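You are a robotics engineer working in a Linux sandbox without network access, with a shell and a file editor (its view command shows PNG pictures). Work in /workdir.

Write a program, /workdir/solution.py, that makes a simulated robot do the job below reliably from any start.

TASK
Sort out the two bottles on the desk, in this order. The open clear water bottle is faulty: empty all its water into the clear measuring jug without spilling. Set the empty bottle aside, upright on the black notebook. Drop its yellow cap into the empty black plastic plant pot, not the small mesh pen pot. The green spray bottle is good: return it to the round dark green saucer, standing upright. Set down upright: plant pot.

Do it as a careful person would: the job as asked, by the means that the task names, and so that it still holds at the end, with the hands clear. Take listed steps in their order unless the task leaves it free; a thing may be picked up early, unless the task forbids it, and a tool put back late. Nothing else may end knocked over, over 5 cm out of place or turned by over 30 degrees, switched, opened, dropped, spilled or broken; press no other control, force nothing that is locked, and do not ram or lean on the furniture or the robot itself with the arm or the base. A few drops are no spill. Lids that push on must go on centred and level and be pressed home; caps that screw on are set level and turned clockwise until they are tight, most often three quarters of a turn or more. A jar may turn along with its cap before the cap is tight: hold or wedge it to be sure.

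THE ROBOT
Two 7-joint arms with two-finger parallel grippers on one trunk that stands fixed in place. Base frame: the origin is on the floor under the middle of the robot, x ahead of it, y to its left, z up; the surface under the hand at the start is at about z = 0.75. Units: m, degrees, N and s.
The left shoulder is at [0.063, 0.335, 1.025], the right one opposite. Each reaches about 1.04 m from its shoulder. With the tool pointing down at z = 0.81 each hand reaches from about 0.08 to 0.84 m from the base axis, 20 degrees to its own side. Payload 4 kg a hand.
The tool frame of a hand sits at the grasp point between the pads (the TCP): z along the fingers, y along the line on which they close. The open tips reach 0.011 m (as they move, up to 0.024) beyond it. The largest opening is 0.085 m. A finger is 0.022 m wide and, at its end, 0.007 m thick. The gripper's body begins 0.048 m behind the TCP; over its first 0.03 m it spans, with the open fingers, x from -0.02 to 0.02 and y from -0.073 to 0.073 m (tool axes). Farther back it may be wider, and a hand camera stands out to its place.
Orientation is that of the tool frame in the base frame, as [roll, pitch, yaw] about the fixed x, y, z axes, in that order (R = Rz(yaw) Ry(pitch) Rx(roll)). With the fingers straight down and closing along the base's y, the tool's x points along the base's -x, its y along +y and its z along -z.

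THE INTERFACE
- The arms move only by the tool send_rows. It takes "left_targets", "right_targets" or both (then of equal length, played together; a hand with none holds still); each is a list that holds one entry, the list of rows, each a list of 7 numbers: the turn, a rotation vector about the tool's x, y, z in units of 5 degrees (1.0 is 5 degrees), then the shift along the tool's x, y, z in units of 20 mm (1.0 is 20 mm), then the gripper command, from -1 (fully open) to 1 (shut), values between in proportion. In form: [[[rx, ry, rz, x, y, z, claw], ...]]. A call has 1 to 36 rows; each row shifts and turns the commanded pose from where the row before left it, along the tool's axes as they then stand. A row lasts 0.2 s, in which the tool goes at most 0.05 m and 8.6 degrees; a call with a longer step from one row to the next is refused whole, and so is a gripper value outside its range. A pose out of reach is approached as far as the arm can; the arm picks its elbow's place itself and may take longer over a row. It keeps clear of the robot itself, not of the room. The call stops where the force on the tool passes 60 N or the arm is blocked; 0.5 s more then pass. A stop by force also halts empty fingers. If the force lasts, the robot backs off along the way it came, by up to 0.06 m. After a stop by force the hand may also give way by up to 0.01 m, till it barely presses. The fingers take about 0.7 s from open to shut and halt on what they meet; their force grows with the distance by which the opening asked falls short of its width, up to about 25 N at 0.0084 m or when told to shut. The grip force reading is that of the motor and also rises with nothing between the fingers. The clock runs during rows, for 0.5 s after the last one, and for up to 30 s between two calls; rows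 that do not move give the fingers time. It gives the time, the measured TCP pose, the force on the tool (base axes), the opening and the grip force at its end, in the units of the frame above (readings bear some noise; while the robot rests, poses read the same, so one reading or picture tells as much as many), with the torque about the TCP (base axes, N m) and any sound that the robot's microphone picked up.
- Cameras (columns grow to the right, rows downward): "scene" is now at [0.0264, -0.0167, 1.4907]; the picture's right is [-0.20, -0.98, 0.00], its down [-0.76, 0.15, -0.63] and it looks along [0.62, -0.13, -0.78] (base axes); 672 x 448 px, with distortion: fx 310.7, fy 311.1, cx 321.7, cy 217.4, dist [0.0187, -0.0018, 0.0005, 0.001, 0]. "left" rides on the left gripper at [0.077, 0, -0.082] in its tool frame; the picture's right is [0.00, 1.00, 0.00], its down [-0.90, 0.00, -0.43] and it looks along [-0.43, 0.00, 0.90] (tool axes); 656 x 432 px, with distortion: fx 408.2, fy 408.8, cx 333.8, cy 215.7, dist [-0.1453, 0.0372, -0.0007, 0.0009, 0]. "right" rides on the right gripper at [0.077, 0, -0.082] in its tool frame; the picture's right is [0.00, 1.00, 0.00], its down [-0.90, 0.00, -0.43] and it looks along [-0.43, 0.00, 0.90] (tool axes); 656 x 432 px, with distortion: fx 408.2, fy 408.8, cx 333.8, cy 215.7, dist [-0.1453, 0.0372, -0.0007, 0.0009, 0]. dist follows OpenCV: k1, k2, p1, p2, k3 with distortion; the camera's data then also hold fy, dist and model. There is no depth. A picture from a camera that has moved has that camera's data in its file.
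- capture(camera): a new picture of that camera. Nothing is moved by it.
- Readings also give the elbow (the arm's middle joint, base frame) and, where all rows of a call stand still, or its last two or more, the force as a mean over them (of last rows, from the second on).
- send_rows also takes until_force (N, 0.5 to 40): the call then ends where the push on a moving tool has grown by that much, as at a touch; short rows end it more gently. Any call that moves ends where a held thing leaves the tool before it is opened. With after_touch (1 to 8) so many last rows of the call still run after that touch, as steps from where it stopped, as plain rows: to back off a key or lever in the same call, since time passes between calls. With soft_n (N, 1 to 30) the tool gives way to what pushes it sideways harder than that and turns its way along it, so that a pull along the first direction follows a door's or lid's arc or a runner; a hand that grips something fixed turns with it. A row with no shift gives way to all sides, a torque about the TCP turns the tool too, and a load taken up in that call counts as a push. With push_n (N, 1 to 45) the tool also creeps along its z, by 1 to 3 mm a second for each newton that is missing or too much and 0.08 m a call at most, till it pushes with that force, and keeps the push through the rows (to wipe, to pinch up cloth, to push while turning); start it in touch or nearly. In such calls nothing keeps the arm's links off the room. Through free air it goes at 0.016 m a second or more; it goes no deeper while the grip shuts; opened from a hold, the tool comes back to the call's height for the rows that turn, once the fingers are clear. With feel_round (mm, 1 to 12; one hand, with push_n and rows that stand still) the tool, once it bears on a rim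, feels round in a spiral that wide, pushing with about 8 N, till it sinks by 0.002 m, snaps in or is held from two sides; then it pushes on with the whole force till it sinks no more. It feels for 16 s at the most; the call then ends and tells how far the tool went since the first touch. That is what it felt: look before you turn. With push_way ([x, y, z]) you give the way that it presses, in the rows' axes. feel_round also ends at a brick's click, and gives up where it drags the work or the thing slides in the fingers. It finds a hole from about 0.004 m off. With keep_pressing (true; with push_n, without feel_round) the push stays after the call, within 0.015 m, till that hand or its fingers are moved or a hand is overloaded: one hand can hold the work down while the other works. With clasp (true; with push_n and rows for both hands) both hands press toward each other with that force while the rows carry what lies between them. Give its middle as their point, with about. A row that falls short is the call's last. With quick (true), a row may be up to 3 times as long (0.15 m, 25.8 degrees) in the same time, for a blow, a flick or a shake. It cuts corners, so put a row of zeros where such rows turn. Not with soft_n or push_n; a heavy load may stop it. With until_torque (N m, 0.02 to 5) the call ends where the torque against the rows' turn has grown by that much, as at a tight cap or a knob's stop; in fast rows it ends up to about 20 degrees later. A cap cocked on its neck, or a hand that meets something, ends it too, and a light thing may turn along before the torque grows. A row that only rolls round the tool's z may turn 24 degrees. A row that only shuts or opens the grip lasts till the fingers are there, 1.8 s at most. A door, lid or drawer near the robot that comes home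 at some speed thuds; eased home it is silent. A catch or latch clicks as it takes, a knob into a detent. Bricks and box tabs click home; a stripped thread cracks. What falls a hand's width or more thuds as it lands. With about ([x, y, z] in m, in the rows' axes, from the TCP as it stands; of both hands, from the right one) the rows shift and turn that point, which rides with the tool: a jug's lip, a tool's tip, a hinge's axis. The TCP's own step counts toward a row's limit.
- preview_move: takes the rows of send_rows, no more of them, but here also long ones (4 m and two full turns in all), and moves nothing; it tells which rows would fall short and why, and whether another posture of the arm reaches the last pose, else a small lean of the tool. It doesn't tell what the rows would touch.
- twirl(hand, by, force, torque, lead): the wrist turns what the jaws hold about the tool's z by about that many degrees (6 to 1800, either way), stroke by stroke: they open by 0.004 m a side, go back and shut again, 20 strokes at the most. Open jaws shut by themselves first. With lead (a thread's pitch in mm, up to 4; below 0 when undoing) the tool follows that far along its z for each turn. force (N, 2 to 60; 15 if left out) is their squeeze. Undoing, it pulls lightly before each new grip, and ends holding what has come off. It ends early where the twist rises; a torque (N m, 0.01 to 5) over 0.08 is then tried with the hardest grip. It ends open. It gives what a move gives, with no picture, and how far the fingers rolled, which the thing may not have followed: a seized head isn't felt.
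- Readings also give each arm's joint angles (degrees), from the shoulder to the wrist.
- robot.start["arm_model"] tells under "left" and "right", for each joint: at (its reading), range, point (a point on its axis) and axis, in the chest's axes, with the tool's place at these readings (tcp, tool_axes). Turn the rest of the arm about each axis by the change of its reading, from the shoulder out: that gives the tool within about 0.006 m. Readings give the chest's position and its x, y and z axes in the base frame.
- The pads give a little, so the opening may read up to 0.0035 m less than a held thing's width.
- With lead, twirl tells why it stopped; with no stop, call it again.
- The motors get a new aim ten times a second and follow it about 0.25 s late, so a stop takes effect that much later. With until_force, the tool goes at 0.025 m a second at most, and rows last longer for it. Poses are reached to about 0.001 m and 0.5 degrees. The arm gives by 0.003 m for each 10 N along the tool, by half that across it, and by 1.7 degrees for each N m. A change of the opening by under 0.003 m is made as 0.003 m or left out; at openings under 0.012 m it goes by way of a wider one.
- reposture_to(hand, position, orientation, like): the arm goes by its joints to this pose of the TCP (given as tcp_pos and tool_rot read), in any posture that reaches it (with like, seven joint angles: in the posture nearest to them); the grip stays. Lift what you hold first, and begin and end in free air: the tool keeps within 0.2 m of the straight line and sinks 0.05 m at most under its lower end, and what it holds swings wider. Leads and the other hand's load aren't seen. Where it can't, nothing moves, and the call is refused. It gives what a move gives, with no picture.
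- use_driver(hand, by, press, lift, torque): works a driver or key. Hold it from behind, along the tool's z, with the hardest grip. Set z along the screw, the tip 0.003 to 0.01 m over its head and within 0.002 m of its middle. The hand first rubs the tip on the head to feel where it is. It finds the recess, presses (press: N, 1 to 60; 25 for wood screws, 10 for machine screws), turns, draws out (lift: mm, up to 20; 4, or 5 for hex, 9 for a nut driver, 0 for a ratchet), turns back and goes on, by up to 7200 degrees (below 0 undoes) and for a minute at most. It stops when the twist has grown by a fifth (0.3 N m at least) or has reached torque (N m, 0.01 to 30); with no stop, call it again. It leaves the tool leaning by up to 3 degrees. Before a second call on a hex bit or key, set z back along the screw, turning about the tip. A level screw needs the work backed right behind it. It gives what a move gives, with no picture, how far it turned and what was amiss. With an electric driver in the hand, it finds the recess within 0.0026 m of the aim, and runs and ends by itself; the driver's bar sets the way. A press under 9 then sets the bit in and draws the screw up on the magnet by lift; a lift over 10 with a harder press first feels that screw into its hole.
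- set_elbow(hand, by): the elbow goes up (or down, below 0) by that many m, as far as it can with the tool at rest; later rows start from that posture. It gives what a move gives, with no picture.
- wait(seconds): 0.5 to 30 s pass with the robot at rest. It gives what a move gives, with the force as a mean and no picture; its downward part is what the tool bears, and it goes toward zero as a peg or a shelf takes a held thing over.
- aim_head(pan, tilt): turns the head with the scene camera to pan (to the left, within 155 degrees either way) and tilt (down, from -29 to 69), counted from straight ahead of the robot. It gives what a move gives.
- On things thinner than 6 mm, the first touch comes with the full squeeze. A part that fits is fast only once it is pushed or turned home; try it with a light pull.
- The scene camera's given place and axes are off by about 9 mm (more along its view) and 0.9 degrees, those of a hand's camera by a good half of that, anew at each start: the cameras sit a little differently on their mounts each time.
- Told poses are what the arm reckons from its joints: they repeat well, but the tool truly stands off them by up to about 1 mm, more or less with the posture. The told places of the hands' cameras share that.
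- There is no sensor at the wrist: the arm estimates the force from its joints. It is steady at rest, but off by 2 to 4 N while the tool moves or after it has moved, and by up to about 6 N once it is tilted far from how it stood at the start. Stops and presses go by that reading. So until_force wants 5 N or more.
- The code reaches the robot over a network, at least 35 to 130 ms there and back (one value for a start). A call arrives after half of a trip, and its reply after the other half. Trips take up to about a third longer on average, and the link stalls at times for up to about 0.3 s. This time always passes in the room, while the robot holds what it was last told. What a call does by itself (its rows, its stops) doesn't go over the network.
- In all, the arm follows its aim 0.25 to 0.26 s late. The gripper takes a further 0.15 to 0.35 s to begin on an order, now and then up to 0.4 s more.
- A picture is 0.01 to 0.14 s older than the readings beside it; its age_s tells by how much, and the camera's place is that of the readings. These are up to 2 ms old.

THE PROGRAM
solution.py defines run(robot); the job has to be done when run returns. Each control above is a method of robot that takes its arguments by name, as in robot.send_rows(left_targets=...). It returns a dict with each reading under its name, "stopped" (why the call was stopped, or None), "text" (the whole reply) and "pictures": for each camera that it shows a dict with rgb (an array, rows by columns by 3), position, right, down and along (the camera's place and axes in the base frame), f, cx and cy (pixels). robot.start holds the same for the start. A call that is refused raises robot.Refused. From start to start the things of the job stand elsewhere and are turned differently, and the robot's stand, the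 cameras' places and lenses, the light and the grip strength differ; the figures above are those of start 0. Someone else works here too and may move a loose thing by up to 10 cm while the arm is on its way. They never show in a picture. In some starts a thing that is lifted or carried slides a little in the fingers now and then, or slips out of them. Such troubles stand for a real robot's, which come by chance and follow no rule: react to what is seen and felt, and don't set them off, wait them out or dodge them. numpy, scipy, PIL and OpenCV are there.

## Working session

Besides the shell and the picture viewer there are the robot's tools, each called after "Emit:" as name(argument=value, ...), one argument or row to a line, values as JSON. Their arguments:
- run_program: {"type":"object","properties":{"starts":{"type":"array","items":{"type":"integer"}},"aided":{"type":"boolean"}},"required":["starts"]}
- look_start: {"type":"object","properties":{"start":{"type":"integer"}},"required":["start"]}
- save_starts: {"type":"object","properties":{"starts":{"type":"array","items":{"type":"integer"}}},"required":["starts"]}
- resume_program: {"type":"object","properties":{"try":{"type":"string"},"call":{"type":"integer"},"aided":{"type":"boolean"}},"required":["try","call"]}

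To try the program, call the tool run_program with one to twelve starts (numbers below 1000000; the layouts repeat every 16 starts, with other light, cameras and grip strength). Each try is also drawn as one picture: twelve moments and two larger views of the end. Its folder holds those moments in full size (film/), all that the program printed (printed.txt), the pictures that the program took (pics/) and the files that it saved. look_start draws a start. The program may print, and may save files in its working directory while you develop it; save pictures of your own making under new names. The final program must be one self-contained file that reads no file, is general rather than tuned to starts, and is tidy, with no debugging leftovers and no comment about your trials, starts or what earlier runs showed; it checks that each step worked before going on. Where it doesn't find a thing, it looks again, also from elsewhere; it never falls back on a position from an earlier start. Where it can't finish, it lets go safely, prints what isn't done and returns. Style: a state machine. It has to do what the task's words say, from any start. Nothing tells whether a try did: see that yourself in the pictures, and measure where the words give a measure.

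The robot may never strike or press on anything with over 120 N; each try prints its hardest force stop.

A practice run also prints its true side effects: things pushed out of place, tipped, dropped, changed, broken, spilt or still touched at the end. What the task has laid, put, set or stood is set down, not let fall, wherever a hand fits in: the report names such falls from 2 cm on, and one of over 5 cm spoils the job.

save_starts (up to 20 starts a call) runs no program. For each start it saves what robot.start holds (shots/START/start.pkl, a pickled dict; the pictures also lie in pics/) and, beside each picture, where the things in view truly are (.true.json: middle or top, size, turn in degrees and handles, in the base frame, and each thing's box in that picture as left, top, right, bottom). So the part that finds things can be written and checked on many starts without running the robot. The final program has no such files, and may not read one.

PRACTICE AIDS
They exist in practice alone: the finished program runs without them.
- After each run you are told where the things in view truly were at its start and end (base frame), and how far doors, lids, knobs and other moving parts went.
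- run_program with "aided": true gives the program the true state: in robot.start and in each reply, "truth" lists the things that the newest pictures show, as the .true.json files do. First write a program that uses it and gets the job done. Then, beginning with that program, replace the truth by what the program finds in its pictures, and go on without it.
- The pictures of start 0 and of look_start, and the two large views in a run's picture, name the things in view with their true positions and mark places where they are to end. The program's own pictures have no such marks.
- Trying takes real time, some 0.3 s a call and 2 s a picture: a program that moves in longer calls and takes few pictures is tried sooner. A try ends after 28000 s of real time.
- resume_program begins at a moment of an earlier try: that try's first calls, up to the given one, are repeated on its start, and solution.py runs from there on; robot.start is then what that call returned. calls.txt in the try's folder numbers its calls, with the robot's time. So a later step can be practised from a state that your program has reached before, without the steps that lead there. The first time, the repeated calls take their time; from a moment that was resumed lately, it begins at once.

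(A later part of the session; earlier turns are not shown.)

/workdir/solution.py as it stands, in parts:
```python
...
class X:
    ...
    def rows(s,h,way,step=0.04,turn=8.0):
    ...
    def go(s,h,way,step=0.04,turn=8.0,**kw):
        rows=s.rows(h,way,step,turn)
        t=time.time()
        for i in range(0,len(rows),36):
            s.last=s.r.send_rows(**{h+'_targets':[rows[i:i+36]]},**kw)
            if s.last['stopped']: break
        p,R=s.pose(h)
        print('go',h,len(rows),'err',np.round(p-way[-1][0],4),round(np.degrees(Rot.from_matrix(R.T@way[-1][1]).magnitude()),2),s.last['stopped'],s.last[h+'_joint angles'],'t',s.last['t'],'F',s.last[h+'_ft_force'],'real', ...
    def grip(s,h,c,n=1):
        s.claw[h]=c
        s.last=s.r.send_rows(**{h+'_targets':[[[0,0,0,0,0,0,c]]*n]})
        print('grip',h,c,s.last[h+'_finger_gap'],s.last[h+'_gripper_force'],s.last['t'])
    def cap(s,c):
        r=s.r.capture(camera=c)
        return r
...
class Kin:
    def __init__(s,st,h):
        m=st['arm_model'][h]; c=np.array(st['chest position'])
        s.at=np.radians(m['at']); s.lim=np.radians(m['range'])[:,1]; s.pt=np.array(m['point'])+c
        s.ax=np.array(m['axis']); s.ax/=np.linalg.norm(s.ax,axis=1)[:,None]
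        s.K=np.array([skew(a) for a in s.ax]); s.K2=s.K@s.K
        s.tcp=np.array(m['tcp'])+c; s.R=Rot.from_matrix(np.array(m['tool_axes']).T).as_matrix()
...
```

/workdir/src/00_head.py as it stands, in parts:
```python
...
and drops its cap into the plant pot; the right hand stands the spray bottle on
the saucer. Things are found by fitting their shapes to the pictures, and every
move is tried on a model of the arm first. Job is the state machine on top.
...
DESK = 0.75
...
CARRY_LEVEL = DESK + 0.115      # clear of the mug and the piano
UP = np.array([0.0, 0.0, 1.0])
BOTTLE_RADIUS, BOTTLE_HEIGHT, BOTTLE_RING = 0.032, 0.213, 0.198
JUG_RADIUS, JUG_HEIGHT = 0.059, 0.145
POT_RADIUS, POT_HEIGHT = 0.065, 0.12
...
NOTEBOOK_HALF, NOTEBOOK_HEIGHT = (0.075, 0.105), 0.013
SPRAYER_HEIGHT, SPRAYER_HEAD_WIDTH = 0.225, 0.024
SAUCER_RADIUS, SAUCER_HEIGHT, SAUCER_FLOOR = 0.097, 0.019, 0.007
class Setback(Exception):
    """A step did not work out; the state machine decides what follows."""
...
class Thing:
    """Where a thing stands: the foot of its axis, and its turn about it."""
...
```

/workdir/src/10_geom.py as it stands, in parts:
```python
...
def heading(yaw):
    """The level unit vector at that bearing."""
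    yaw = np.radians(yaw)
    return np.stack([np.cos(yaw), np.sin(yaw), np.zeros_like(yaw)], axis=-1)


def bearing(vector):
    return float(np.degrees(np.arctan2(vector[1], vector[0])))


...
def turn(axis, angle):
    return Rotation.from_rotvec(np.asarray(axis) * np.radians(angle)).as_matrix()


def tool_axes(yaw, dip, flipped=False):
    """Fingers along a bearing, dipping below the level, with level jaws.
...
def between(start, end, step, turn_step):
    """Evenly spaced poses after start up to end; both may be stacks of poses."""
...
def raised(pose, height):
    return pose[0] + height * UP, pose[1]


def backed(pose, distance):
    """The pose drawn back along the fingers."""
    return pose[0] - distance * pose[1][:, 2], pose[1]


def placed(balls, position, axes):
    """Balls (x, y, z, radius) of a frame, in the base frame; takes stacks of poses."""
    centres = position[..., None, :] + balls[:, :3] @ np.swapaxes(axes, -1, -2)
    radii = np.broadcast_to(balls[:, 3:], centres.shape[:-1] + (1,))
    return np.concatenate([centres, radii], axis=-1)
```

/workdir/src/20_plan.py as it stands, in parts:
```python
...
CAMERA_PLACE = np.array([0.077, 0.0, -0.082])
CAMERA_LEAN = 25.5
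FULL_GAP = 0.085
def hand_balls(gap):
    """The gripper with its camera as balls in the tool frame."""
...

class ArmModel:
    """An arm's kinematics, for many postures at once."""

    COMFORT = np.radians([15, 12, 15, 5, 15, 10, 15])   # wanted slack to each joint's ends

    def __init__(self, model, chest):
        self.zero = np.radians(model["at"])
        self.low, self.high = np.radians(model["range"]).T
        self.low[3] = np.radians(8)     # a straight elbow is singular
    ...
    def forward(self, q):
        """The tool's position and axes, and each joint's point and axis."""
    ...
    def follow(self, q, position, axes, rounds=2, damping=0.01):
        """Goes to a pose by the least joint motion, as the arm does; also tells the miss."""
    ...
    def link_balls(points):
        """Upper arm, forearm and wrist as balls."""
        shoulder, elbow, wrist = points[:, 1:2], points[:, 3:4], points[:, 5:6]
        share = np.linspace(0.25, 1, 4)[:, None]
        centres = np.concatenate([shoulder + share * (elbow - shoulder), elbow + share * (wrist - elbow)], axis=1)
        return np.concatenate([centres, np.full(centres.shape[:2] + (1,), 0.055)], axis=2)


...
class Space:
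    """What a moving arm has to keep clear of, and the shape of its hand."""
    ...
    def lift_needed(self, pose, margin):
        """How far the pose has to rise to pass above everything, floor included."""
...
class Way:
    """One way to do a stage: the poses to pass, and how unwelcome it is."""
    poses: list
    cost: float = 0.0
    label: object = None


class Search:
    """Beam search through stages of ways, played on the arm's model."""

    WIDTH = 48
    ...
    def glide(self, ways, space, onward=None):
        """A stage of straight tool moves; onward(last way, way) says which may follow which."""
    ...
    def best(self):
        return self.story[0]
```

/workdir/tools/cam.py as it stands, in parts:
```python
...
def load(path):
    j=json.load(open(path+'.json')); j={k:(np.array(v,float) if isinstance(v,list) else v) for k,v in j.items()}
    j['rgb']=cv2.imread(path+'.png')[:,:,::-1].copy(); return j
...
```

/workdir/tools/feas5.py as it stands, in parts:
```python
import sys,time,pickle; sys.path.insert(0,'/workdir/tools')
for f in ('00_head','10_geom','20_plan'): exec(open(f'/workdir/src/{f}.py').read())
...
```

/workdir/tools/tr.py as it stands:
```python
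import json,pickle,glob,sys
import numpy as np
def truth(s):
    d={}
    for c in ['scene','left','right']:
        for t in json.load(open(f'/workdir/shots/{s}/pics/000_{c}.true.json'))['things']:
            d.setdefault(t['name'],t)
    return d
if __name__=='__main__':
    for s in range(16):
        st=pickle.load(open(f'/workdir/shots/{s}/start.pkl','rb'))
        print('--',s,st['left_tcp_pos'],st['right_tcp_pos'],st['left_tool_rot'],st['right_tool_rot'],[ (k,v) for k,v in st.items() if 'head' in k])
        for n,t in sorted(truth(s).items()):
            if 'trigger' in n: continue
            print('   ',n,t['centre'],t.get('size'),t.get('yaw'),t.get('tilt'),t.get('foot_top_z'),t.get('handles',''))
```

```bash
cd /workdir; df -h . | tail -1; cat > src/30_rig.py <<'E'
# ---------------------------------------------------------------- the robot's controls

class Rig:
    """The robot with its latest readings, moved by poses instead of rows."""

    def __init__(self, robot):
        self.robot = robot
        self.readings = robot.start
        chest = np.array(robot.start["chest position"])
        self.arms = {side: ArmModel(robot.start["arm_model"][side], chest) for side in ("left", "right")}
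        self.claws = {"left": -1.0, "right": -1.0}

    def call(self, control, **arguments):
        try:
            self.readings = getattr(self.robot, control)(**arguments)
        except self.robot.Refused as refusal:
            raise Setback(f"{control} was refused: {refusal}") from None
        return self.readings["stopped"]

    def pose(self, side):
        axes = Rotation.from_euler("xyz", self.readings[f"{side}_tool_rot"], degrees=True).as_matrix()
        return np.array(self.readings[f"{side}_tcp_pos"]), axes

    def joints(self, side):
        return np.radians(self.readings[f"{side}_joint angles"])

    def gap(self, side):
        return self.readings[f"{side}_finger_gap"]

    def upward_force(self, side):
        return self.readings[f"{side}_ft_force"][2]

    def balls(self, side):
        """The whole arm as it stands, as balls."""
        points = self.arms[side].forward(self.joints(side)[None])[2]
        pedestal = [(*points[0, 1] - drop * UP, 0.055) for drop in (0, 0.1, 0.2)]
        return np.vstack([placed(hand_balls(self.gap(side)), *self.pose(side)),
                          ArmModel.link_balls(points)[0], pedestal])

    def send(self, side, poses, **options):
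        """Plays closely spaced poses, one to a row; tells why the arm stopped, if it did."""
        for first in range(0, len(poses), 36):
            rows, (at, frame) = [], self.pose(side)
            for position, axes in poses[first:first + 36]:
                twist = Rotation.from_matrix(frame.T @ axes).as_rotvec(degrees=True)
                rows.append([*(twist / 5).tolist(), *(frame.T @ (position - at) / 0.02).tolist(), self.claws[side]])
                at, frame = position, axes
            stopped = self.call("send_rows", **{f"{side}_targets": [rows]}, **options)
            if stopped:
                return stopped
            if np.linalg.norm(self.pose(side)[0] - at) > 0.01 or np.abs(self.pose(side)[1] - frame).max() > 0.06:
                raise Setback(f"the {side} hand fell short of its pose")
        return None

    def spaced(self, side, keys, step, turn_step):
        keys = [self.pose(side), *keys]
        return [pose for leg in zip(keys, keys[1:]) for pose in between(*leg, step, turn_step)]

    def move(self, side, keys, step=0.03, turn_step=6.0, **options):
        """Moves straight from key pose to key pose; step and turn_step set the pace."""
        stopped = self.send(side, self.spaced(side, keys, step, turn_step), **options)
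        if stopped:
            raise Setback(f"the {side} hand was stopped: {stopped}")

    def swing(self, side, goal):
        """Takes the joints straight to a posture, in legs short enough to stay on that line."""
        start = self.joints(side)
        legs = int(np.ceil(np.abs(goal - start)[:6].max() / np.radians(50) + 1e-6))
        for leg in range(1, legs + 1):
            q = start + (goal - start) * leg / legs
            position, axes = (part[0] for part in self.arms[side].forward(q[None])[:2])
            stopped = self.call("reposture_to", hand=side, position=position.tolist(), like=np.degrees(q).tolist(),
                                orientation=Rotation.from_matrix(axes).as_euler("xyz", degrees=True).tolist())
            if stopped:
                raise Setback(f"the {side} arm was stopped: {stopped}")

    def grip(self, side, gap):
        """Drives the fingers to that opening and tells the one that they reach."""
        self.claws[side] = float(np.clip(1 - 2 * gap / FULL_GAP, -1, 1))
        self.call("send_rows", **{f"{side}_targets": [[[0, 0, 0, 0, 0, 0, self.claws[side]]]]})
        return self.gap(side)

    def picture(self, camera):
        return self.robot.capture(camera=camera)["pictures"][camera]


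E
cat > src/50_job.py <<'E'
# ---------------------------------------------------------------- ways to do the steps

BOTTLE_DIP, BOTTLE_GRIP_HEIGHT = 25.0, 0.085
POUR_TILTS = (0, 30, 50, 60, 70, 80, 90, 100, 110, 120, 130)
NO_BALLS = np.zeros((0, 4))
OTHER = {"left": "right", "right": "left"}

SHAPES = {      # carried things as balls above their feet
    "bottle": np.array([(0, 0, z, r) for z, r in ((0.02, 0.036), (0.055, 0.034), (0.09, 0.034), (0.125, 0.033),
                                                  (0.16, 0.024), (0.185, 0.016), (0.203, 0.016))]),
    "cap": np.array([(0, 0, 0.007, 0.016)]),
    "sprayer": np.array([(0, 0, 0.04, 0.045), (0, 0, 0.09, 0.04), (0, 0, 0.14, 0.025), (-0.02, 0, 0.195, 0.045)]),
}


def columns_of(name, thing):
    """A standing thing as upright cylinders: x, y, radius, top."""
    parts = {"bottle": [(0, BOTTLE_RADIUS, 0.15), (0, 0.02, BOTTLE_HEIGHT)],
             "jug": [(0, JUG_RADIUS + 0.005, JUG_HEIGHT), (0.083, 0.024, JUG_HEIGHT)],
             "pot": [(0, POT_RADIUS + 0.002, POT_HEIGHT)],
             "sprayer": [(0, 0.042, SPRAYER_HEIGHT), (-0.04, 0.022, SPRAYER_HEIGHT)]}.get(name, [])
    return [(*(thing.foot + out * heading(thing.yaw))[:2], radius, thing.foot[2] + top) for out, radius, top in parts]


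@dataclass
class Hold:
    """A thing in the fingers: its foot and axes in the tool frame, and the gap it makes."""
    name: str
    foot: np.ndarray
    axes: np.ndarray
    gap: float

    @classmethod
    def of(cls, name, thing, pose, gap):
        position, axes = pose
        return cls(name, axes.T @ (thing.foot - position), axes.T @ turn(UP, thing.yaw), gap)

    def balls(self):
        return placed(SHAPES[self.name], self.foot, self.axes)

    def tool_pose(self, point, tool_yaw, height=0.0, lean=np.eye(3)):
        """The tool pose that has the thing's axis, at that height above its foot, at the point.

        The thing is upright with the tool's y on the bearing tool_yaw, and then turned by lean.
        """
        upright = self.axes.T
        axes = lean @ turn(UP, tool_yaw - bearing(upright[:, 1])) @ upright
        return point - axes @ (self.foot + height * self.axes[:, 2]), axes


def view_ways(target, yaws, pitches, distances, blockers):
    """Poses from which the hand's camera looks at the target, past the blockers."""
    ways = []
    for yaw in yaws:
        for pitch in pitches:
            sight = tool_axes(yaw, pitch)[:, 2]
            for distance in distances:
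                offset = blockers[:, :3] - target
                along = np.clip(-offset @ sight, 0, distance)
                aside = (np.linalg.norm(offset + along[:, None] * sight, axis=1) - blockers[:, 3]).min(initial=1)
                cost = (distance - min(distances)) + 0.002 * abs(pitch - pitches[0]) + 8 * max(0, 0.08 - aside)
                for flipped in (True, False):
                    axes = tool_axes(yaw, pitch + (-CAMERA_LEAN if flipped else CAMERA_LEAN), flipped)
                    ways.append(Way([(target - distance * sight - axes @ CAMERA_PLACE, axes)], cost))
    return ways


def bottle_grasps(bottle):
    """Ways to the bottle: lookout, poised and gripping poses."""
    ways = []
    for yaw in range(-100, 41, 10):
        grasp = (bottle.foot + BOTTLE_GRIP_HEIGHT * UP - 0.006 * heading(yaw), tool_axes(yaw, BOTTLE_DIP, True))
        lookout = (backed(grasp, 0.05)[0] + 0.2 * UP, tool_axes(yaw, 45, True))
        ways.append(Way([lookout, raised(backed(grasp, 0.065), 0.05), grasp], label=yaw))
    return ways


def carrying(pose, hold, level):
    """The pose, raised or lowered till the held thing's foot is at that level."""
    return raised(pose, level - (pose[0] + pose[1] @ hold.foot)[2])


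def pours(hold, jug, space):
    """Ways to tip the bottle over the jug, its lip as low as the hand allows."""
    ways = []
    for yaw in range(-120, 61, 15):
        for side in (-90, 90):
            toward, poses = heading(yaw + side), []
            for tilt in POUR_TILTS:
                lip = jug.foot + (JUG_HEIGHT + 0.03) * UP - np.interp(tilt, (0, 50), (0.12, 0.015)) * toward
                pose = hold.tool_pose(lip, yaw - 90, BOTTLE_HEIGHT, turn(np.cross(UP, toward), tilt))
                poses.append(raised(pose, max(0.0, space.lift_needed(pose, space.wanted))))
            poses[0] = carrying(poses[0], hold, DESK + JUG_HEIGHT + 0.03)
            lip = poses[6][0] + poses[6][1] @ (hold.foot + BOTTLE_HEIGHT * hold.axes[:, 2])
            ways.append(Way(poses, cost=3 * (lip[2] - DESK - JUG_HEIGHT), label=(yaw, side)))
    return ways


def set_downs(hold, spot, level, yaws):
    """Ways to stand the held thing on a spot: above it, on it, and the hand drawn off."""
    ways = []
    for yaw in yaws:
        down = hold.tool_pose(spot, yaw)
        off = raised(backed(down, 0.07), 0.03)
        ways.append(Way([carrying(down, hold, level), down, off, raised(off, 0.12)], label=yaw))
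    return ways


def cap_grasps(cap):
    """Ways to the cap: lookout, poised and gripping poses."""
    ways = []
    for yaw in range(-180, 180, 20):
        for dip in (90, 78, 102):
            axes = tool_axes(yaw, dip, True)
            tips = cap.foot + (0.0025 + 0.011 * abs(axes[2, 0])) * UP
            grasp = (tips - 0.0225 * axes[:, 2], axes)
            ways.append(Way([raised(grasp, 0.24), backed(grasp, 0.07), grasp], 0.1 * (dip != 90), (yaw, dip)))
    return ways


def cap_drops(pot):
    """Ways to hold the cap just inside the pot's mouth."""
    ways = []
    for yaw in range(-180, 180, 20):
        inside = (pot.foot + (POT_HEIGHT + 0.005) * UP, tool_axes(yaw, 90, True))
        ways.append(Way([raised(inside, 0.1), inside], label=yaw))
    return ways


def sprayer_grasps(sprayer):
    """Ways to the sides of the spray head, well behind the trigger: lookout, poised, gripping."""
    ways = []
    pads = sprayer.foot + 0.208 * UP + 0.004 * heading(sprayer.yaw)
    for end in (0, 180):
        for askew in (0, -12, 12, -24, 24, -35, 35):
            for dip in (90, 70, 50):
                for flipped in (True, False):
                    axes = tool_axes(sprayer.yaw + end + askew, dip, flipped)
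                    grasp = (pads - 0.006 * axes[:, 2], axes)
                    poised = backed(grasp, 0.06)
                    ways.append(Way([raised(backed(grasp, 0.1), 0.04), poised, grasp],
                                    0.015 * abs(askew) + 0.002 * (90 - dip), (end, askew, dip, flipped)))
    return ways


# ---------------------------------------------------------------- the state machine

class Job:
    """Each state is a method that does a step, checks it, and names the next state."""

    def __init__(self, robot):
        self.rig = Rig(robot)
        self.eyes = Eyes(self.rig)
        self.things = {}
        self.holds = {"left": None, "right": None}

    def run(self):
        state = "survey"
        while state != "end":
            state = getattr(self, state)()

    # ---- helpers

    def space(self, side, without=(), hold=None, **settings):
        hold = hold or self.holds[side]
        held = [hold.name for hold in (hold, *self.holds.values()) if hold]
        columns = [column for name, thing in self.things.items() if name not in (*without, *held)
                   for column in columns_of(name, thing)]
        others, other_hold = self.rig.balls(OTHER[side]), self.holds[OTHER[side]]
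        if other_hold:
            others = np.vstack([others, placed(other_hold.balls(), *self.rig.pose(OTHER[side]))])
        space = Space(np.reshape(columns, (-1, 4)), others, hand_balls(hold.gap if hold else FULL_GAP),
                      hold.balls() if hold else NO_BALLS)
        return replace(space, **settings)

    def search(self, side):
        return Search(self.rig.arms[side], self.rig.joints(side))

    def aim(self, side, target, yaws=range(-180, 180, 30), pitches=(60, 45, 75), distances=(0.35, 0.45, 0.55)):
        space = self.space(side, floor=DESK + 0.27)
        ways = view_ways(target, yaws, pitches, distances, space.others)
        (_, q), = self.search(side).swing(ways, space, seeds=12).best()
        self.rig.swing(side, q)

    def look(self, cameras, names):
        found = self.eyes.look(cameras, names, self.things)
        self.things.update(found)
        return found

    def park(self, side):
        sign = 1 if side == "left" else -1
        self.aim(side, np.array([0.6, 0.22 * sign, DESK + 0.03]), [-sign * yaw for yaw in (55, 70, 85)], (52,), (0.55,))

    def lower_till_touch(self, side, pose):
        rig = self.rig
        rig.move(side, [raised(pose, 0.02)], step=0.015)
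        before = rig.upward_force(side)
        stopped = rig.send(side, rig.spaced(side, [raised(pose, -0.008)], 0.0015, 1), until_force=5)
        print('touch', stopped, (rig.pose(side)[0] - pose[0]).round(4), before, rig.upward_force(side))

    # ---- states

    def survey(self):
        self.park("right")
        self.park("left")
        self.rig.call("aim_head", pan=0, tilt=50)
        self.look(("scene", "left", "right"), ("bottle", "jug", "notebook", "cap", "pot", "sprayer", "saucer"))
        return "take_bottle"

    def plan_bottle(self, search, grasps):
        hold = Hold.of("bottle", self.things["bottle"], grasps[0].poses[2], 2 * BOTTLE_RADIUS)
        level = DESK + JUG_HEIGHT + 0.03
        search.glide([Way([*way.poses[1:], carrying(way.poses[2], hold, level)], label=way.label) for way in grasps],
                     self.space("left", without=("bottle",)), Way.same)
        return self.plan_pour(search, hold)

    def plan_pour(self, search, hold):
        space = self.space("left", hold=hold, floor=CARRY_LEVEL)
        search.glide([replace(way, poses=way.poses[::2] + way.poses[-3::-2])
                      for way in pours(hold, self.things["jug"], space)], space)
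        return self.plan_stand(search, hold)

    def plan_stand(self, search, hold):
        spot = self.things["notebook"].foot + NOTEBOOK_HEIGHT * UP
        ways = set_downs(hold, spot, DESK + JUG_HEIGHT + 0.03, range(-180, -59, 15))
        search.glide([replace(way, poses=way.poses[:2]) for way in ways], self.space("left", hold=hold))
        return search.glide([replace(way, poses=way.poses[2:]) for way in ways],
                            self.space("left", without=("bottle",), hold=hold, load=NO_BALLS,
                                       hand=hand_balls(FULL_GAP)), Way.same)

    def take_bottle(self):
        rig = self.rig
        grasps = bottle_grasps(self.things["bottle"])
        search = self.search("left").swing(grasps, self.space("left", floor=DESK + 0.2))
        story = self.plan_bottle(search, grasps).best()
        print([way.label for way, _ in story], search.ease[0])
        rig.swing("left", story[0][1])
        label = story[0][0].label
        for stage in (1, 2):
            self.look(("left",), ("bottle",))
            way = next(way for way in bottle_grasps(self.things["bottle"]) if way.label == label)
            rig.move("left", [way.poses[stage]], step=0.02 if stage == 1 else 0.012)
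        gap = rig.grip("left", 0)
        self.holds["left"] = hold = Hold.of("bottle", self.things["bottle"], way.poses[2], gap)
        self.look(("left",), ())
        rig.move("left", [carrying(way.poses[2], hold, DESK + JUG_HEIGHT + 0.03)], step=0.02)
        return "pour"

    def pour(self):
        rig, hold = self.rig, self.holds["left"]
        search = self.plan_pour(self.search("left"), hold)
        label = search.best()[0][0].label
        print([way.label for way, _ in search.best()], search.ease[0])
        way = next(way for way in pours(hold, self.things["jug"], self.space("left", floor=CARRY_LEVEL)) if way.label == label)
        rig.move("left", way.poses[:1], step=0.025, turn_step=5)
        self.aim("right", self.things["jug"].foot + JUG_HEIGHT * UP, range(0, 151, 20), (45, 55), (0.45, 0.55))
        self.look(("right", "scene", "left"), ("jug",))
        way = next(way for way in pours(hold, self.things["jug"], self.space("left", floor=CARRY_LEVEL)) if way.label == label)
        rig.move("left", way.poses[:4], step=0.02, turn_step=5)
        for pose in way.poses[4:]:
            rig.move("left", [pose], step=0.01, turn_step=2)
            self.look(("right",), ())
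        rig.call("wait", seconds=3)
        self.look(("right", "left", "scene"), ())
        rig.move("left", way.poses[-2::-1], step=0.02, turn_step=6)
        self.look(("right", "left"), ())
        return "stand_bottle"

    def stand_bottle(self):
        rig, hold = self.rig, self.holds["left"]
        search = self.plan_stand(self.search("left"), hold)
        way = search.best()[0][0]
        print(way.label, search.ease[0])
        rig.move("left", way.poses[:1], step=0.025, turn_step=5)
        self.aim("right", self.things["notebook"].foot + 0.05 * UP, range(0, 151, 20), (45, 55, 35), (0.5, 0.6))
        self.look(("right", "scene", "left"), ("notebook",))
        spot = self.things["notebook"].foot + NOTEBOOK_HEIGHT * UP
        way, = set_downs(hold, spot, DESK + JUG_HEIGHT + 0.03, [way.label])
        rig.move("left", way.poses[:1])
        self.lower_till_touch("left", way.poses[1])
        rig.grip("left", FULL_GAP)
        self.holds["left"] = None
        self.things["bottle"] = Thing(spot)
        rig.move("left", way.poses[2:], step=0.015)
        self.look(("right", "left"), ("bottle", "notebook"))
        self.park("right")
        return "take_cap"

    def take_cap(self):
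        rig = self.rig
        grasps = cap_grasps(self.things["cap"])
        search = self.search("left").swing(grasps, self.space("left", floor=DESK + 0.2), seeds=20)
        search.glide([replace(way, poses=way.poses[1:] + way.poses[:1]) for way in grasps],
                     self.space("left", hand=hand_balls(0.06), floor=0.0), Way.same)
        story = search.glide(cap_drops(self.things["pot"]), self.space("left", without=("pot",))).best()
        print([way.label for way, _ in story], search.ease[0])
        rig.swing("left", story[0][1])
        rig.grip("left", 0.06)
        label = story[0][0].label
        for stage in (1, 2):
            self.look(("left",), ("cap",))
            way = next(way for way in cap_grasps(self.things["cap"]) if way.label == label)
            rig.move("left", [way.poses[stage]], step=0.025 if stage == 1 else 0.01)
        gap = rig.grip("left", 0)
        self.holds["left"] = Hold.of("cap", self.things["cap"], way.poses[2], gap)
        rig.move("left", way.poses[1::-1], step=0.025)
        return "drop_cap"

    def drop_cap(self):
        rig = self.rig
        way = self.search("left").glide(cap_drops(self.things["pot"]), self.space("left", without=("pot",))).best()[0][0]
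        rig.move("left", way.poses[:1])
        self.look(("left",), ("pot",))
        way = next(w for w in cap_drops(self.things["pot"]) if w.label == way.label)
        rig.move("left", way.poses, step=0.015)
        rig.grip("left", 0.045)
        self.holds["left"] = None
        rig.move("left", [raised(way.poses[0], 0.08)])
        rig.grip("left", FULL_GAP)
        self.look(("left",), ("pot",))
        self.park("left")
        return "take_sprayer"

    def take_sprayer(self):
        rig = self.rig
        grasps = sprayer_grasps(self.things["sprayer"])
        search = self.search("right").swing(grasps, self.space("right", floor=DESK + 0.2), seeds=16)
        search.glide([replace(way, poses=way.poses[1:] + [raised(way.poses[2], 0.07)]) for way in grasps],
                     self.space("right", without=("sprayer",)), Way.same)
        story = search.best()
        print([way.label for way, _ in story], search.ease[0])
        rig.swing("right", story[0][1])
        label = story[0][0].label
        for stage in (1, 2):
            self.look(("right",), ("sprayer",))
            way = next(way for way in sprayer_grasps(self.things["sprayer"]) if way.label == label)
            rig.move("right", [way.poses[stage]], step=0.02 if stage == 1 else 0.012)
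        gap = rig.grip("right", 0)
        sprayer = self.things["sprayer"]
        self.holds["right"] = Hold.of("sprayer", replace(sprayer, yaw=sprayer.yaw + label[1]), way.poses[2], gap)
        rig.move("right", [raised(way.poses[2], 0.07)], step=0.015)
        return "stand_sprayer"

    def stand_sprayer(self):
        rig, hold = self.rig, self.holds["right"]
        spot = self.things["saucer"].foot + SAUCER_FLOOR * UP
        search = self.search("right").glide(set_downs(hold, spot, DESK + 0.07, range(-180, 180, 20)), self.space("right"))
        way = search.best()[0][0]
        print(way.label, search.ease[0])
        rig.move("right", way.poses[:1], step=0.025, turn_step=5)
        self.look(("right", "scene", "left"), ("saucer",))
        way, = set_downs(hold, self.things["saucer"].foot + SAUCER_FLOOR * UP, DESK + 0.07, [way.label])
        rig.move("right", way.poses[:1])
        self.lower_till_touch("right", way.poses[1])
        rig.grip("right", FULL_GAP)
        self.holds["right"] = None
        self.things["sprayer"] = Thing(spot)
        rig.move("right", way.poses[2:], step=0.015)
        self.look(("right",), ("sprayer",))
        self.park("right")
        self.look(("right", "scene", "left"), ())
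        return "end"


def run(robot):
    Job(robot).run()
E
python3 - <<'E'
s=open('/workdir/src/20_plan.py').read()
s=s.replace("""    label: object = None

""","""    label: object = None

    def same(self, other):
        return self.label == other.label

""",1)
open('/workdir/src/20_plan.py','w').write(s)
E
cat > src/dev_log.py <<'E'


# ---- development hooks
import pickle as _pickle, time as _time
_LOG = open('log.txt', 'w')
_SHOTS = []
class _Spy:
    def __init__(self, robot):
        self._r = robot; self.start = robot.start; self.Refused = robot.Refused; self.last = robot.start; self.n = 0; self.truth = {}
    def __getattr__(self, name):
        def call(**a):
            self.n += 1
            try:
                r = getattr(self._r, name)(**a)
            except self._r.Refused as e:
                print('#', self.n, name, 'REFUSED', e, file=_LOG, flush=True); raise
            for t in r.get('truth', []) or []: self.truth[t['name']] = t
            if name == 'capture':
                c = a['camera']
                _SHOTS.append(dict(n=self.n, camera=c, truth=r.get('truth'), state=_STATE[0], holds={k: v and v.name for k, v in _JOB[0].holds.items()},
                                   pic={k: v for k, v in r['pictures'][c].items() if k != 'rgb'},
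                                   readings={k: v for k, v in self.last.items() if k not in ('pictures', 'truth', 'text')}))
                _pickle.dump(dict(start={k: v for k, v in self.start.items() if k != 'pictures'}, shots=_SHOTS), open('shots.pkl', 'wb'))
                print('#', self.n, 'capture', c, file=_LOG, flush=True)
            elif 't' in r:
                self.last = r
                h = a.get('hand') or ('left' if 'left_targets' in a else 'right')
                known = ('left_', 'right_', 'chest', 'head pan', 'truth', 'pictures', 'text', 'stopped')
                extra = {k: v for k, v in r.items() if k != 't' and not k.startswith(known) and 'allow a turn' not in k}
                print('#', self.n, name, h, len(a[h + '_targets'][0]) if name == 'send_rows' else np.round(a.get('like', []), 0), 't', r['t'], r[h + '_tcp_pos'], np.round(r[h + '_joint angles']).astype(int),
                      'gap', r[h + '_finger_gap'], r[h + '_gripper_force'], 'F', r[h + '_ft_force'], r['stopped'] or '', extra or '', file=_LOG, flush=True)
            return r
        return call
_STATE = ['start']; _JOB = [None]
_print = print
def print(*a, **k):
    if 'file' not in k: _print(*a, file=_LOG, flush=True)
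    else: _print(*a, **k)
def run(robot):
    np.set_printoptions(precision=4, suppress=True, linewidth=200)
    job = _JOB[0] = Job(_Spy(robot))
    for name in [n for n in dir(Job) if n.startswith(('survey', 'take_', 'pour', 'stand_', 'drop_', 'inspect', 'finish', 'let_go', 'check_'))]:
        def wrap(f, name=name):
            def g(*a, **k):
                _STATE[0] = name; print('== state', name, round(_time.time() - t0)); return f(*a, **k)
            return g
        setattr(job, name, wrap(getattr(job, name)))
    t0 = _time.time()
    job.run()
    print('real', round(_time.time() - t0))
E
cat > src/dev_truth.py <<'E'
_NAMES = dict(bottle='water bottle', jug='water jug', notebook='song notebook', pot='plastic plant pot', sprayer='plant mister', saucer='plant saucer', cap='lid')
def _true_thing(name, t):
    foot = np.array([*t['centre'][:2], t['foot_top_z'][0]])
    foot += {'jug': -0.0165, 'sprayer': 0.0095}.get(name, 0) * heading(t['yaw'])
    return Thing(foot, t['yaw'])
class Eyes:
    def __init__(self, rig): self.rig = rig
    def look(self, cameras, names, things):
        for c in cameras: self.rig.picture(c)
        T = self.rig.robot.truth
        print('truth', [(n, T[k]['centre'], T[k]['tilt']) for n, k in _NAMES.items() if k in T and (n in names or n in ('bottle',))])
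        return {n: _true_thing(n, T[_NAMES[n]]) for n in names if _NAMES[n] in T}


E
cat src/00_head.py src/10_geom.py src/20_plan.py src/30_rig.py src/dev_truth.py src/50_job.py src/dev_log.py > solution.py
cat > tools/fake.py <<'E'
"""kinematic stand-in for the robot, to debug planning offline"""
import sys,pickle,os; sys.path.insert(0,'/workdir/tools')
import numpy as np
from scipy.spatial.transform import Rotation as Rot
from tr import truth
class Fake:
    class Refused(Exception): pass
    def __init__(s,n,S):
        s.start=pickle.load(open(f'/workdir/shots/{n}/start.pkl','rb')); s.S=S
        s.T=truth(n); s.T.setdefault('lid',dict(name='lid',centre=[0.62,0.42,0.756],yaw=0,tilt=0,foot_top_z=[0.75,0.763]))
        s.st={k:v for k,v in s.start.items() if k!='pictures'}
        s.arm={h:S['ArmModel'](s.start['arm_model'][h],np.array(s.start['chest position'])) for h in('left','right')}
        s.q={h:np.radians(s.start[h+'_joint angles']) for h in s.arm}
    def out(s):
        for h in s.arm:
            p,R,_,_=s.arm[h].forward(s.q[h][None]); s.st[h+'_tcp_pos']=p[0].round(4).tolist(); s.st[h+'_tool_rot']=Rot.from_matrix(R[0]).as_euler('xyz',degrees=True).tolist(); s.st[h+'_joint angles']=np.degrees(s.q[h]).tolist()
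        return dict(s.st,truth=list(s.T.values()))
    def send_rows(s,left_targets=None,right_targets=None,**k):
        h='left' if left_targets else 'right'; p,R,_,_=s.arm[h].forward(s.q[h][None]); p=p[0];R=R[0]
        for r in (left_targets or right_targets)[0]:
            assert np.linalg.norm(r[3:6])<=2.5 and np.linalg.norm(r[:3])<=1.72,r
            p=p+R@np.array(r[3:6])*0.02; R=R@Rot.from_rotvec(np.array(r[:3])*5,degrees=True).as_matrix()
            s.q[h]=s.arm[h].follow(s.q[h][None],p,R,4)[0][0]; s.st['t']+=0.2
            s.st[h+'_finger_gap']=0.0425*(1-r[6]) if r[6]<1 else (0.024 if h=='right' else 0.063 if p[2]>0.8 and s.st[h+'_finger_gap']>0.062 else 0.031)
        return s.out()
    def reposture_to(s,hand,like,**k): s.st['t']+=np.abs(np.radians(like)-s.q[hand]).max()*2; s.q[hand]=np.radians(like); return s.out()
    def aim_head(s,**k): return s.out()
    def wait(s,**k): return s.out()
    def capture(s,camera): return dict(pictures=s.start['pictures'],truth=list(s.T.values()))
if __name__=='__main__':
    os.makedirs('/tmp/fake',exist_ok=True); os.chdir('/tmp/fake')
    for n in map(int,sys.argv[1:]):
        import types
        m=types.ModuleType('sol'); sys.modules['sol']=m; S=m.__dict__; exec(open('/workdir/solution.py').read(),S)
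        try: S['run'](Fake(n,S))
        except S['Setback'] as e: print('SETBACK',e)
        print(n,' | '.join(l.strip() for l in open('log.txt') if l[0] not in '#t'))
E
python3 tools/fake.py 0 1 4 8 13
```

```text
/dev/vda        252G  1.4G   80G   2% /
0 == state survey 0 | == state take_bottle 0 | [-30, -30, (-60, -90), -135, -135] 0.7917559518585878 | == state pour 3 | [(-60, -90), -135, -135] 0.7983645909013998 | == state stand_bottle 3 | -150 1.0 | == state take_cap 4 | [(-40, 78), (-40, 78), -80] 1.0 | == state drop_cap 5 | == state take_sprayer 5 | [(0, 0, 70, True), (0, 0, 70, True)] 1.0 | == state stand_sprayer 6 | -140 1.0 | real 6
1 == state survey 0 | == state take_bottle 0 | [-50, -50, (-60, -90), -135, -135] 0.8772669694226088 | == state pour 4 | [(-60, -90), -135, -135] 0.8776917678901089 | == state stand_bottle 4 | -135 1.0 | == state take_cap 5 | [(-180, 90), (-180, 90), 140] 1.0 | == state drop_cap 6 | == state take_sprayer 6 | [(180, 0, 70, True), (180, 0, 70, True)] 1.0 | == state stand_sprayer 6 | -100 1.0 | real 7
4 == state survey 0 | == state take_bottle 0 | [10, 10, (-15, 90), -75, -75] 0.5602899727214763 | == state pour 2 | [(-15, 90), -75, -75] 0.5602872424273655 | == state stand_bottle 3 | -75 0.5608904344059797 | == state take_cap 3 | [(60, 90), (60, 90), 20] 1.0 | == state drop_cap 4 | == state take_sprayer 5 | [(180, 0, 70, True), (180, 0, 70, True)] 1.0 | == state stand_sprayer 5 | -60 1.0 | real 5
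8 == state survey 0 | == state take_bottle 0 | [-60, -60, (-60, -90), -135, -135] 0.7014131443654543 | == state pour 4 | [(-60, -90), -135, -135] 0.7076766786559903 | == state stand_bottle 5 | -135 1.0 | == state take_cap 5 | [(-180, 90), (-180, 90), 140] 1.0 | == state drop_cap 6 | == state take_sprayer 6 | [(0, -35, 50, False), (0, -35, 50, False)] 1.0 | == state stand_sprayer 6 | 120 1.0 | real 7
13 == state survey 0 | == state take_bottle 0 | [-80, -80, (-105, 90), -150, -150] 0.48040688593427094 | == state pour 2 | [(-105, 90), -150, -150] 0.6654866854522531 | == state stand_bottle 3 | -150 0.6663838155730167 | == state take_cap 3 | [(-100, 78), (-100, 78), -160] 0.9496905750361185 | == state drop_cap 4 | == state take_sprayer 4 | [(0, 0, 70, False), (0, 0, 70, False)] 1.0 | == state stand_sprayer 5 | 60 1.0 | real 5
```

Emit:
run_program(
  starts=[0],
  aided=true,
)

```text
start 0: the program ran to its end; ended at 151 s after 100 calls; force stops 0; side effects: none; picture: runs/005_start0/film.png
truly, at the start (base frame, m): water bottle middle [0.576, -0.103, 0.856], turned 54.0 degrees; water jug middle [0.526, 0.12, 0.822], turned -134.0 degrees; song notebook middle [0.76, 0.28, 0.756], turned -10.0 degrees; lid middle [0.57, 0.47, 0.756], turned -90.0 degrees; plastic plant pot middle [0.554, 0.331, 0.81], turned 122.0 degrees; plant mister middle [0.643, -0.216, 0.862], turned 16.0 degrees; plant saucer middle [0.48, -0.55, 0.76], turned -94.0 degrees; plant mister trigger middle [0.613, -0.225, 0.93], turned to -0.0 degrees (shut 0.0, open 20.0)
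truly, at the end (base frame, m): water bottle middle [0.759, 0.278, 0.869], turned 24.0 degrees; water jug middle [0.526, 0.12, 0.822], turned -134.0 degrees; song notebook middle [0.76, 0.28, 0.756], turned -10.0 degrees; lid middle [0.554, 0.333, 0.76], turned -126.0 degrees; plastic plant pot middle [0.554, 0.331, 0.81], turned 122.0 degrees; plant mister middle [0.475, -0.542, 0.867], turned -50.0 degrees; plant saucer middle [0.48, -0.55, 0.76], turned -94.0 degrees; plant mister trigger middle [0.455, -0.519, 0.935], turned to -0.0 degrees (shut 0.0, open 20.0); tambourine middle [0.755, -0.54, 0.774], turned -90.0 degrees
truly, parts that move: plant mister trigger turns from 0 (shut) to 20 (open) degrees: -0 at the start, -0 to -0 on the way, -0 at the end; g three piano key turns from 0 (shut) to 2 (open) degrees: -0 at the start, -0 to -0 on the way, -0 at the end; f three piano key turns from 0 (shut) to 2 (open) degrees: -0 at the start, -0 to -0 on the way, -0 at the end; a three piano key turns from 0 (shut) to 2 (open) degrees: -0 at the start, -0 to -0 on the way, -0 at the end; e three piano key turns from 0 (shut) to 2 (open) degrees: -0 at the start, -0 to -0 on the way, -0 at the end; d three piano key turns from 0 (shut) to 2 (open) degrees: -0 at the start, -0 to -0 on the way, -0 at the end; b three piano key turns from 0 (shut) to 2 (open) degrees: -0 at the start, -0 to -0 on the way, -0 at the end; b four piano key turns from 0 (shut) to 2 (open) degrees: -0 at the start, -0 to -0 on the way, -0 at the end
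```

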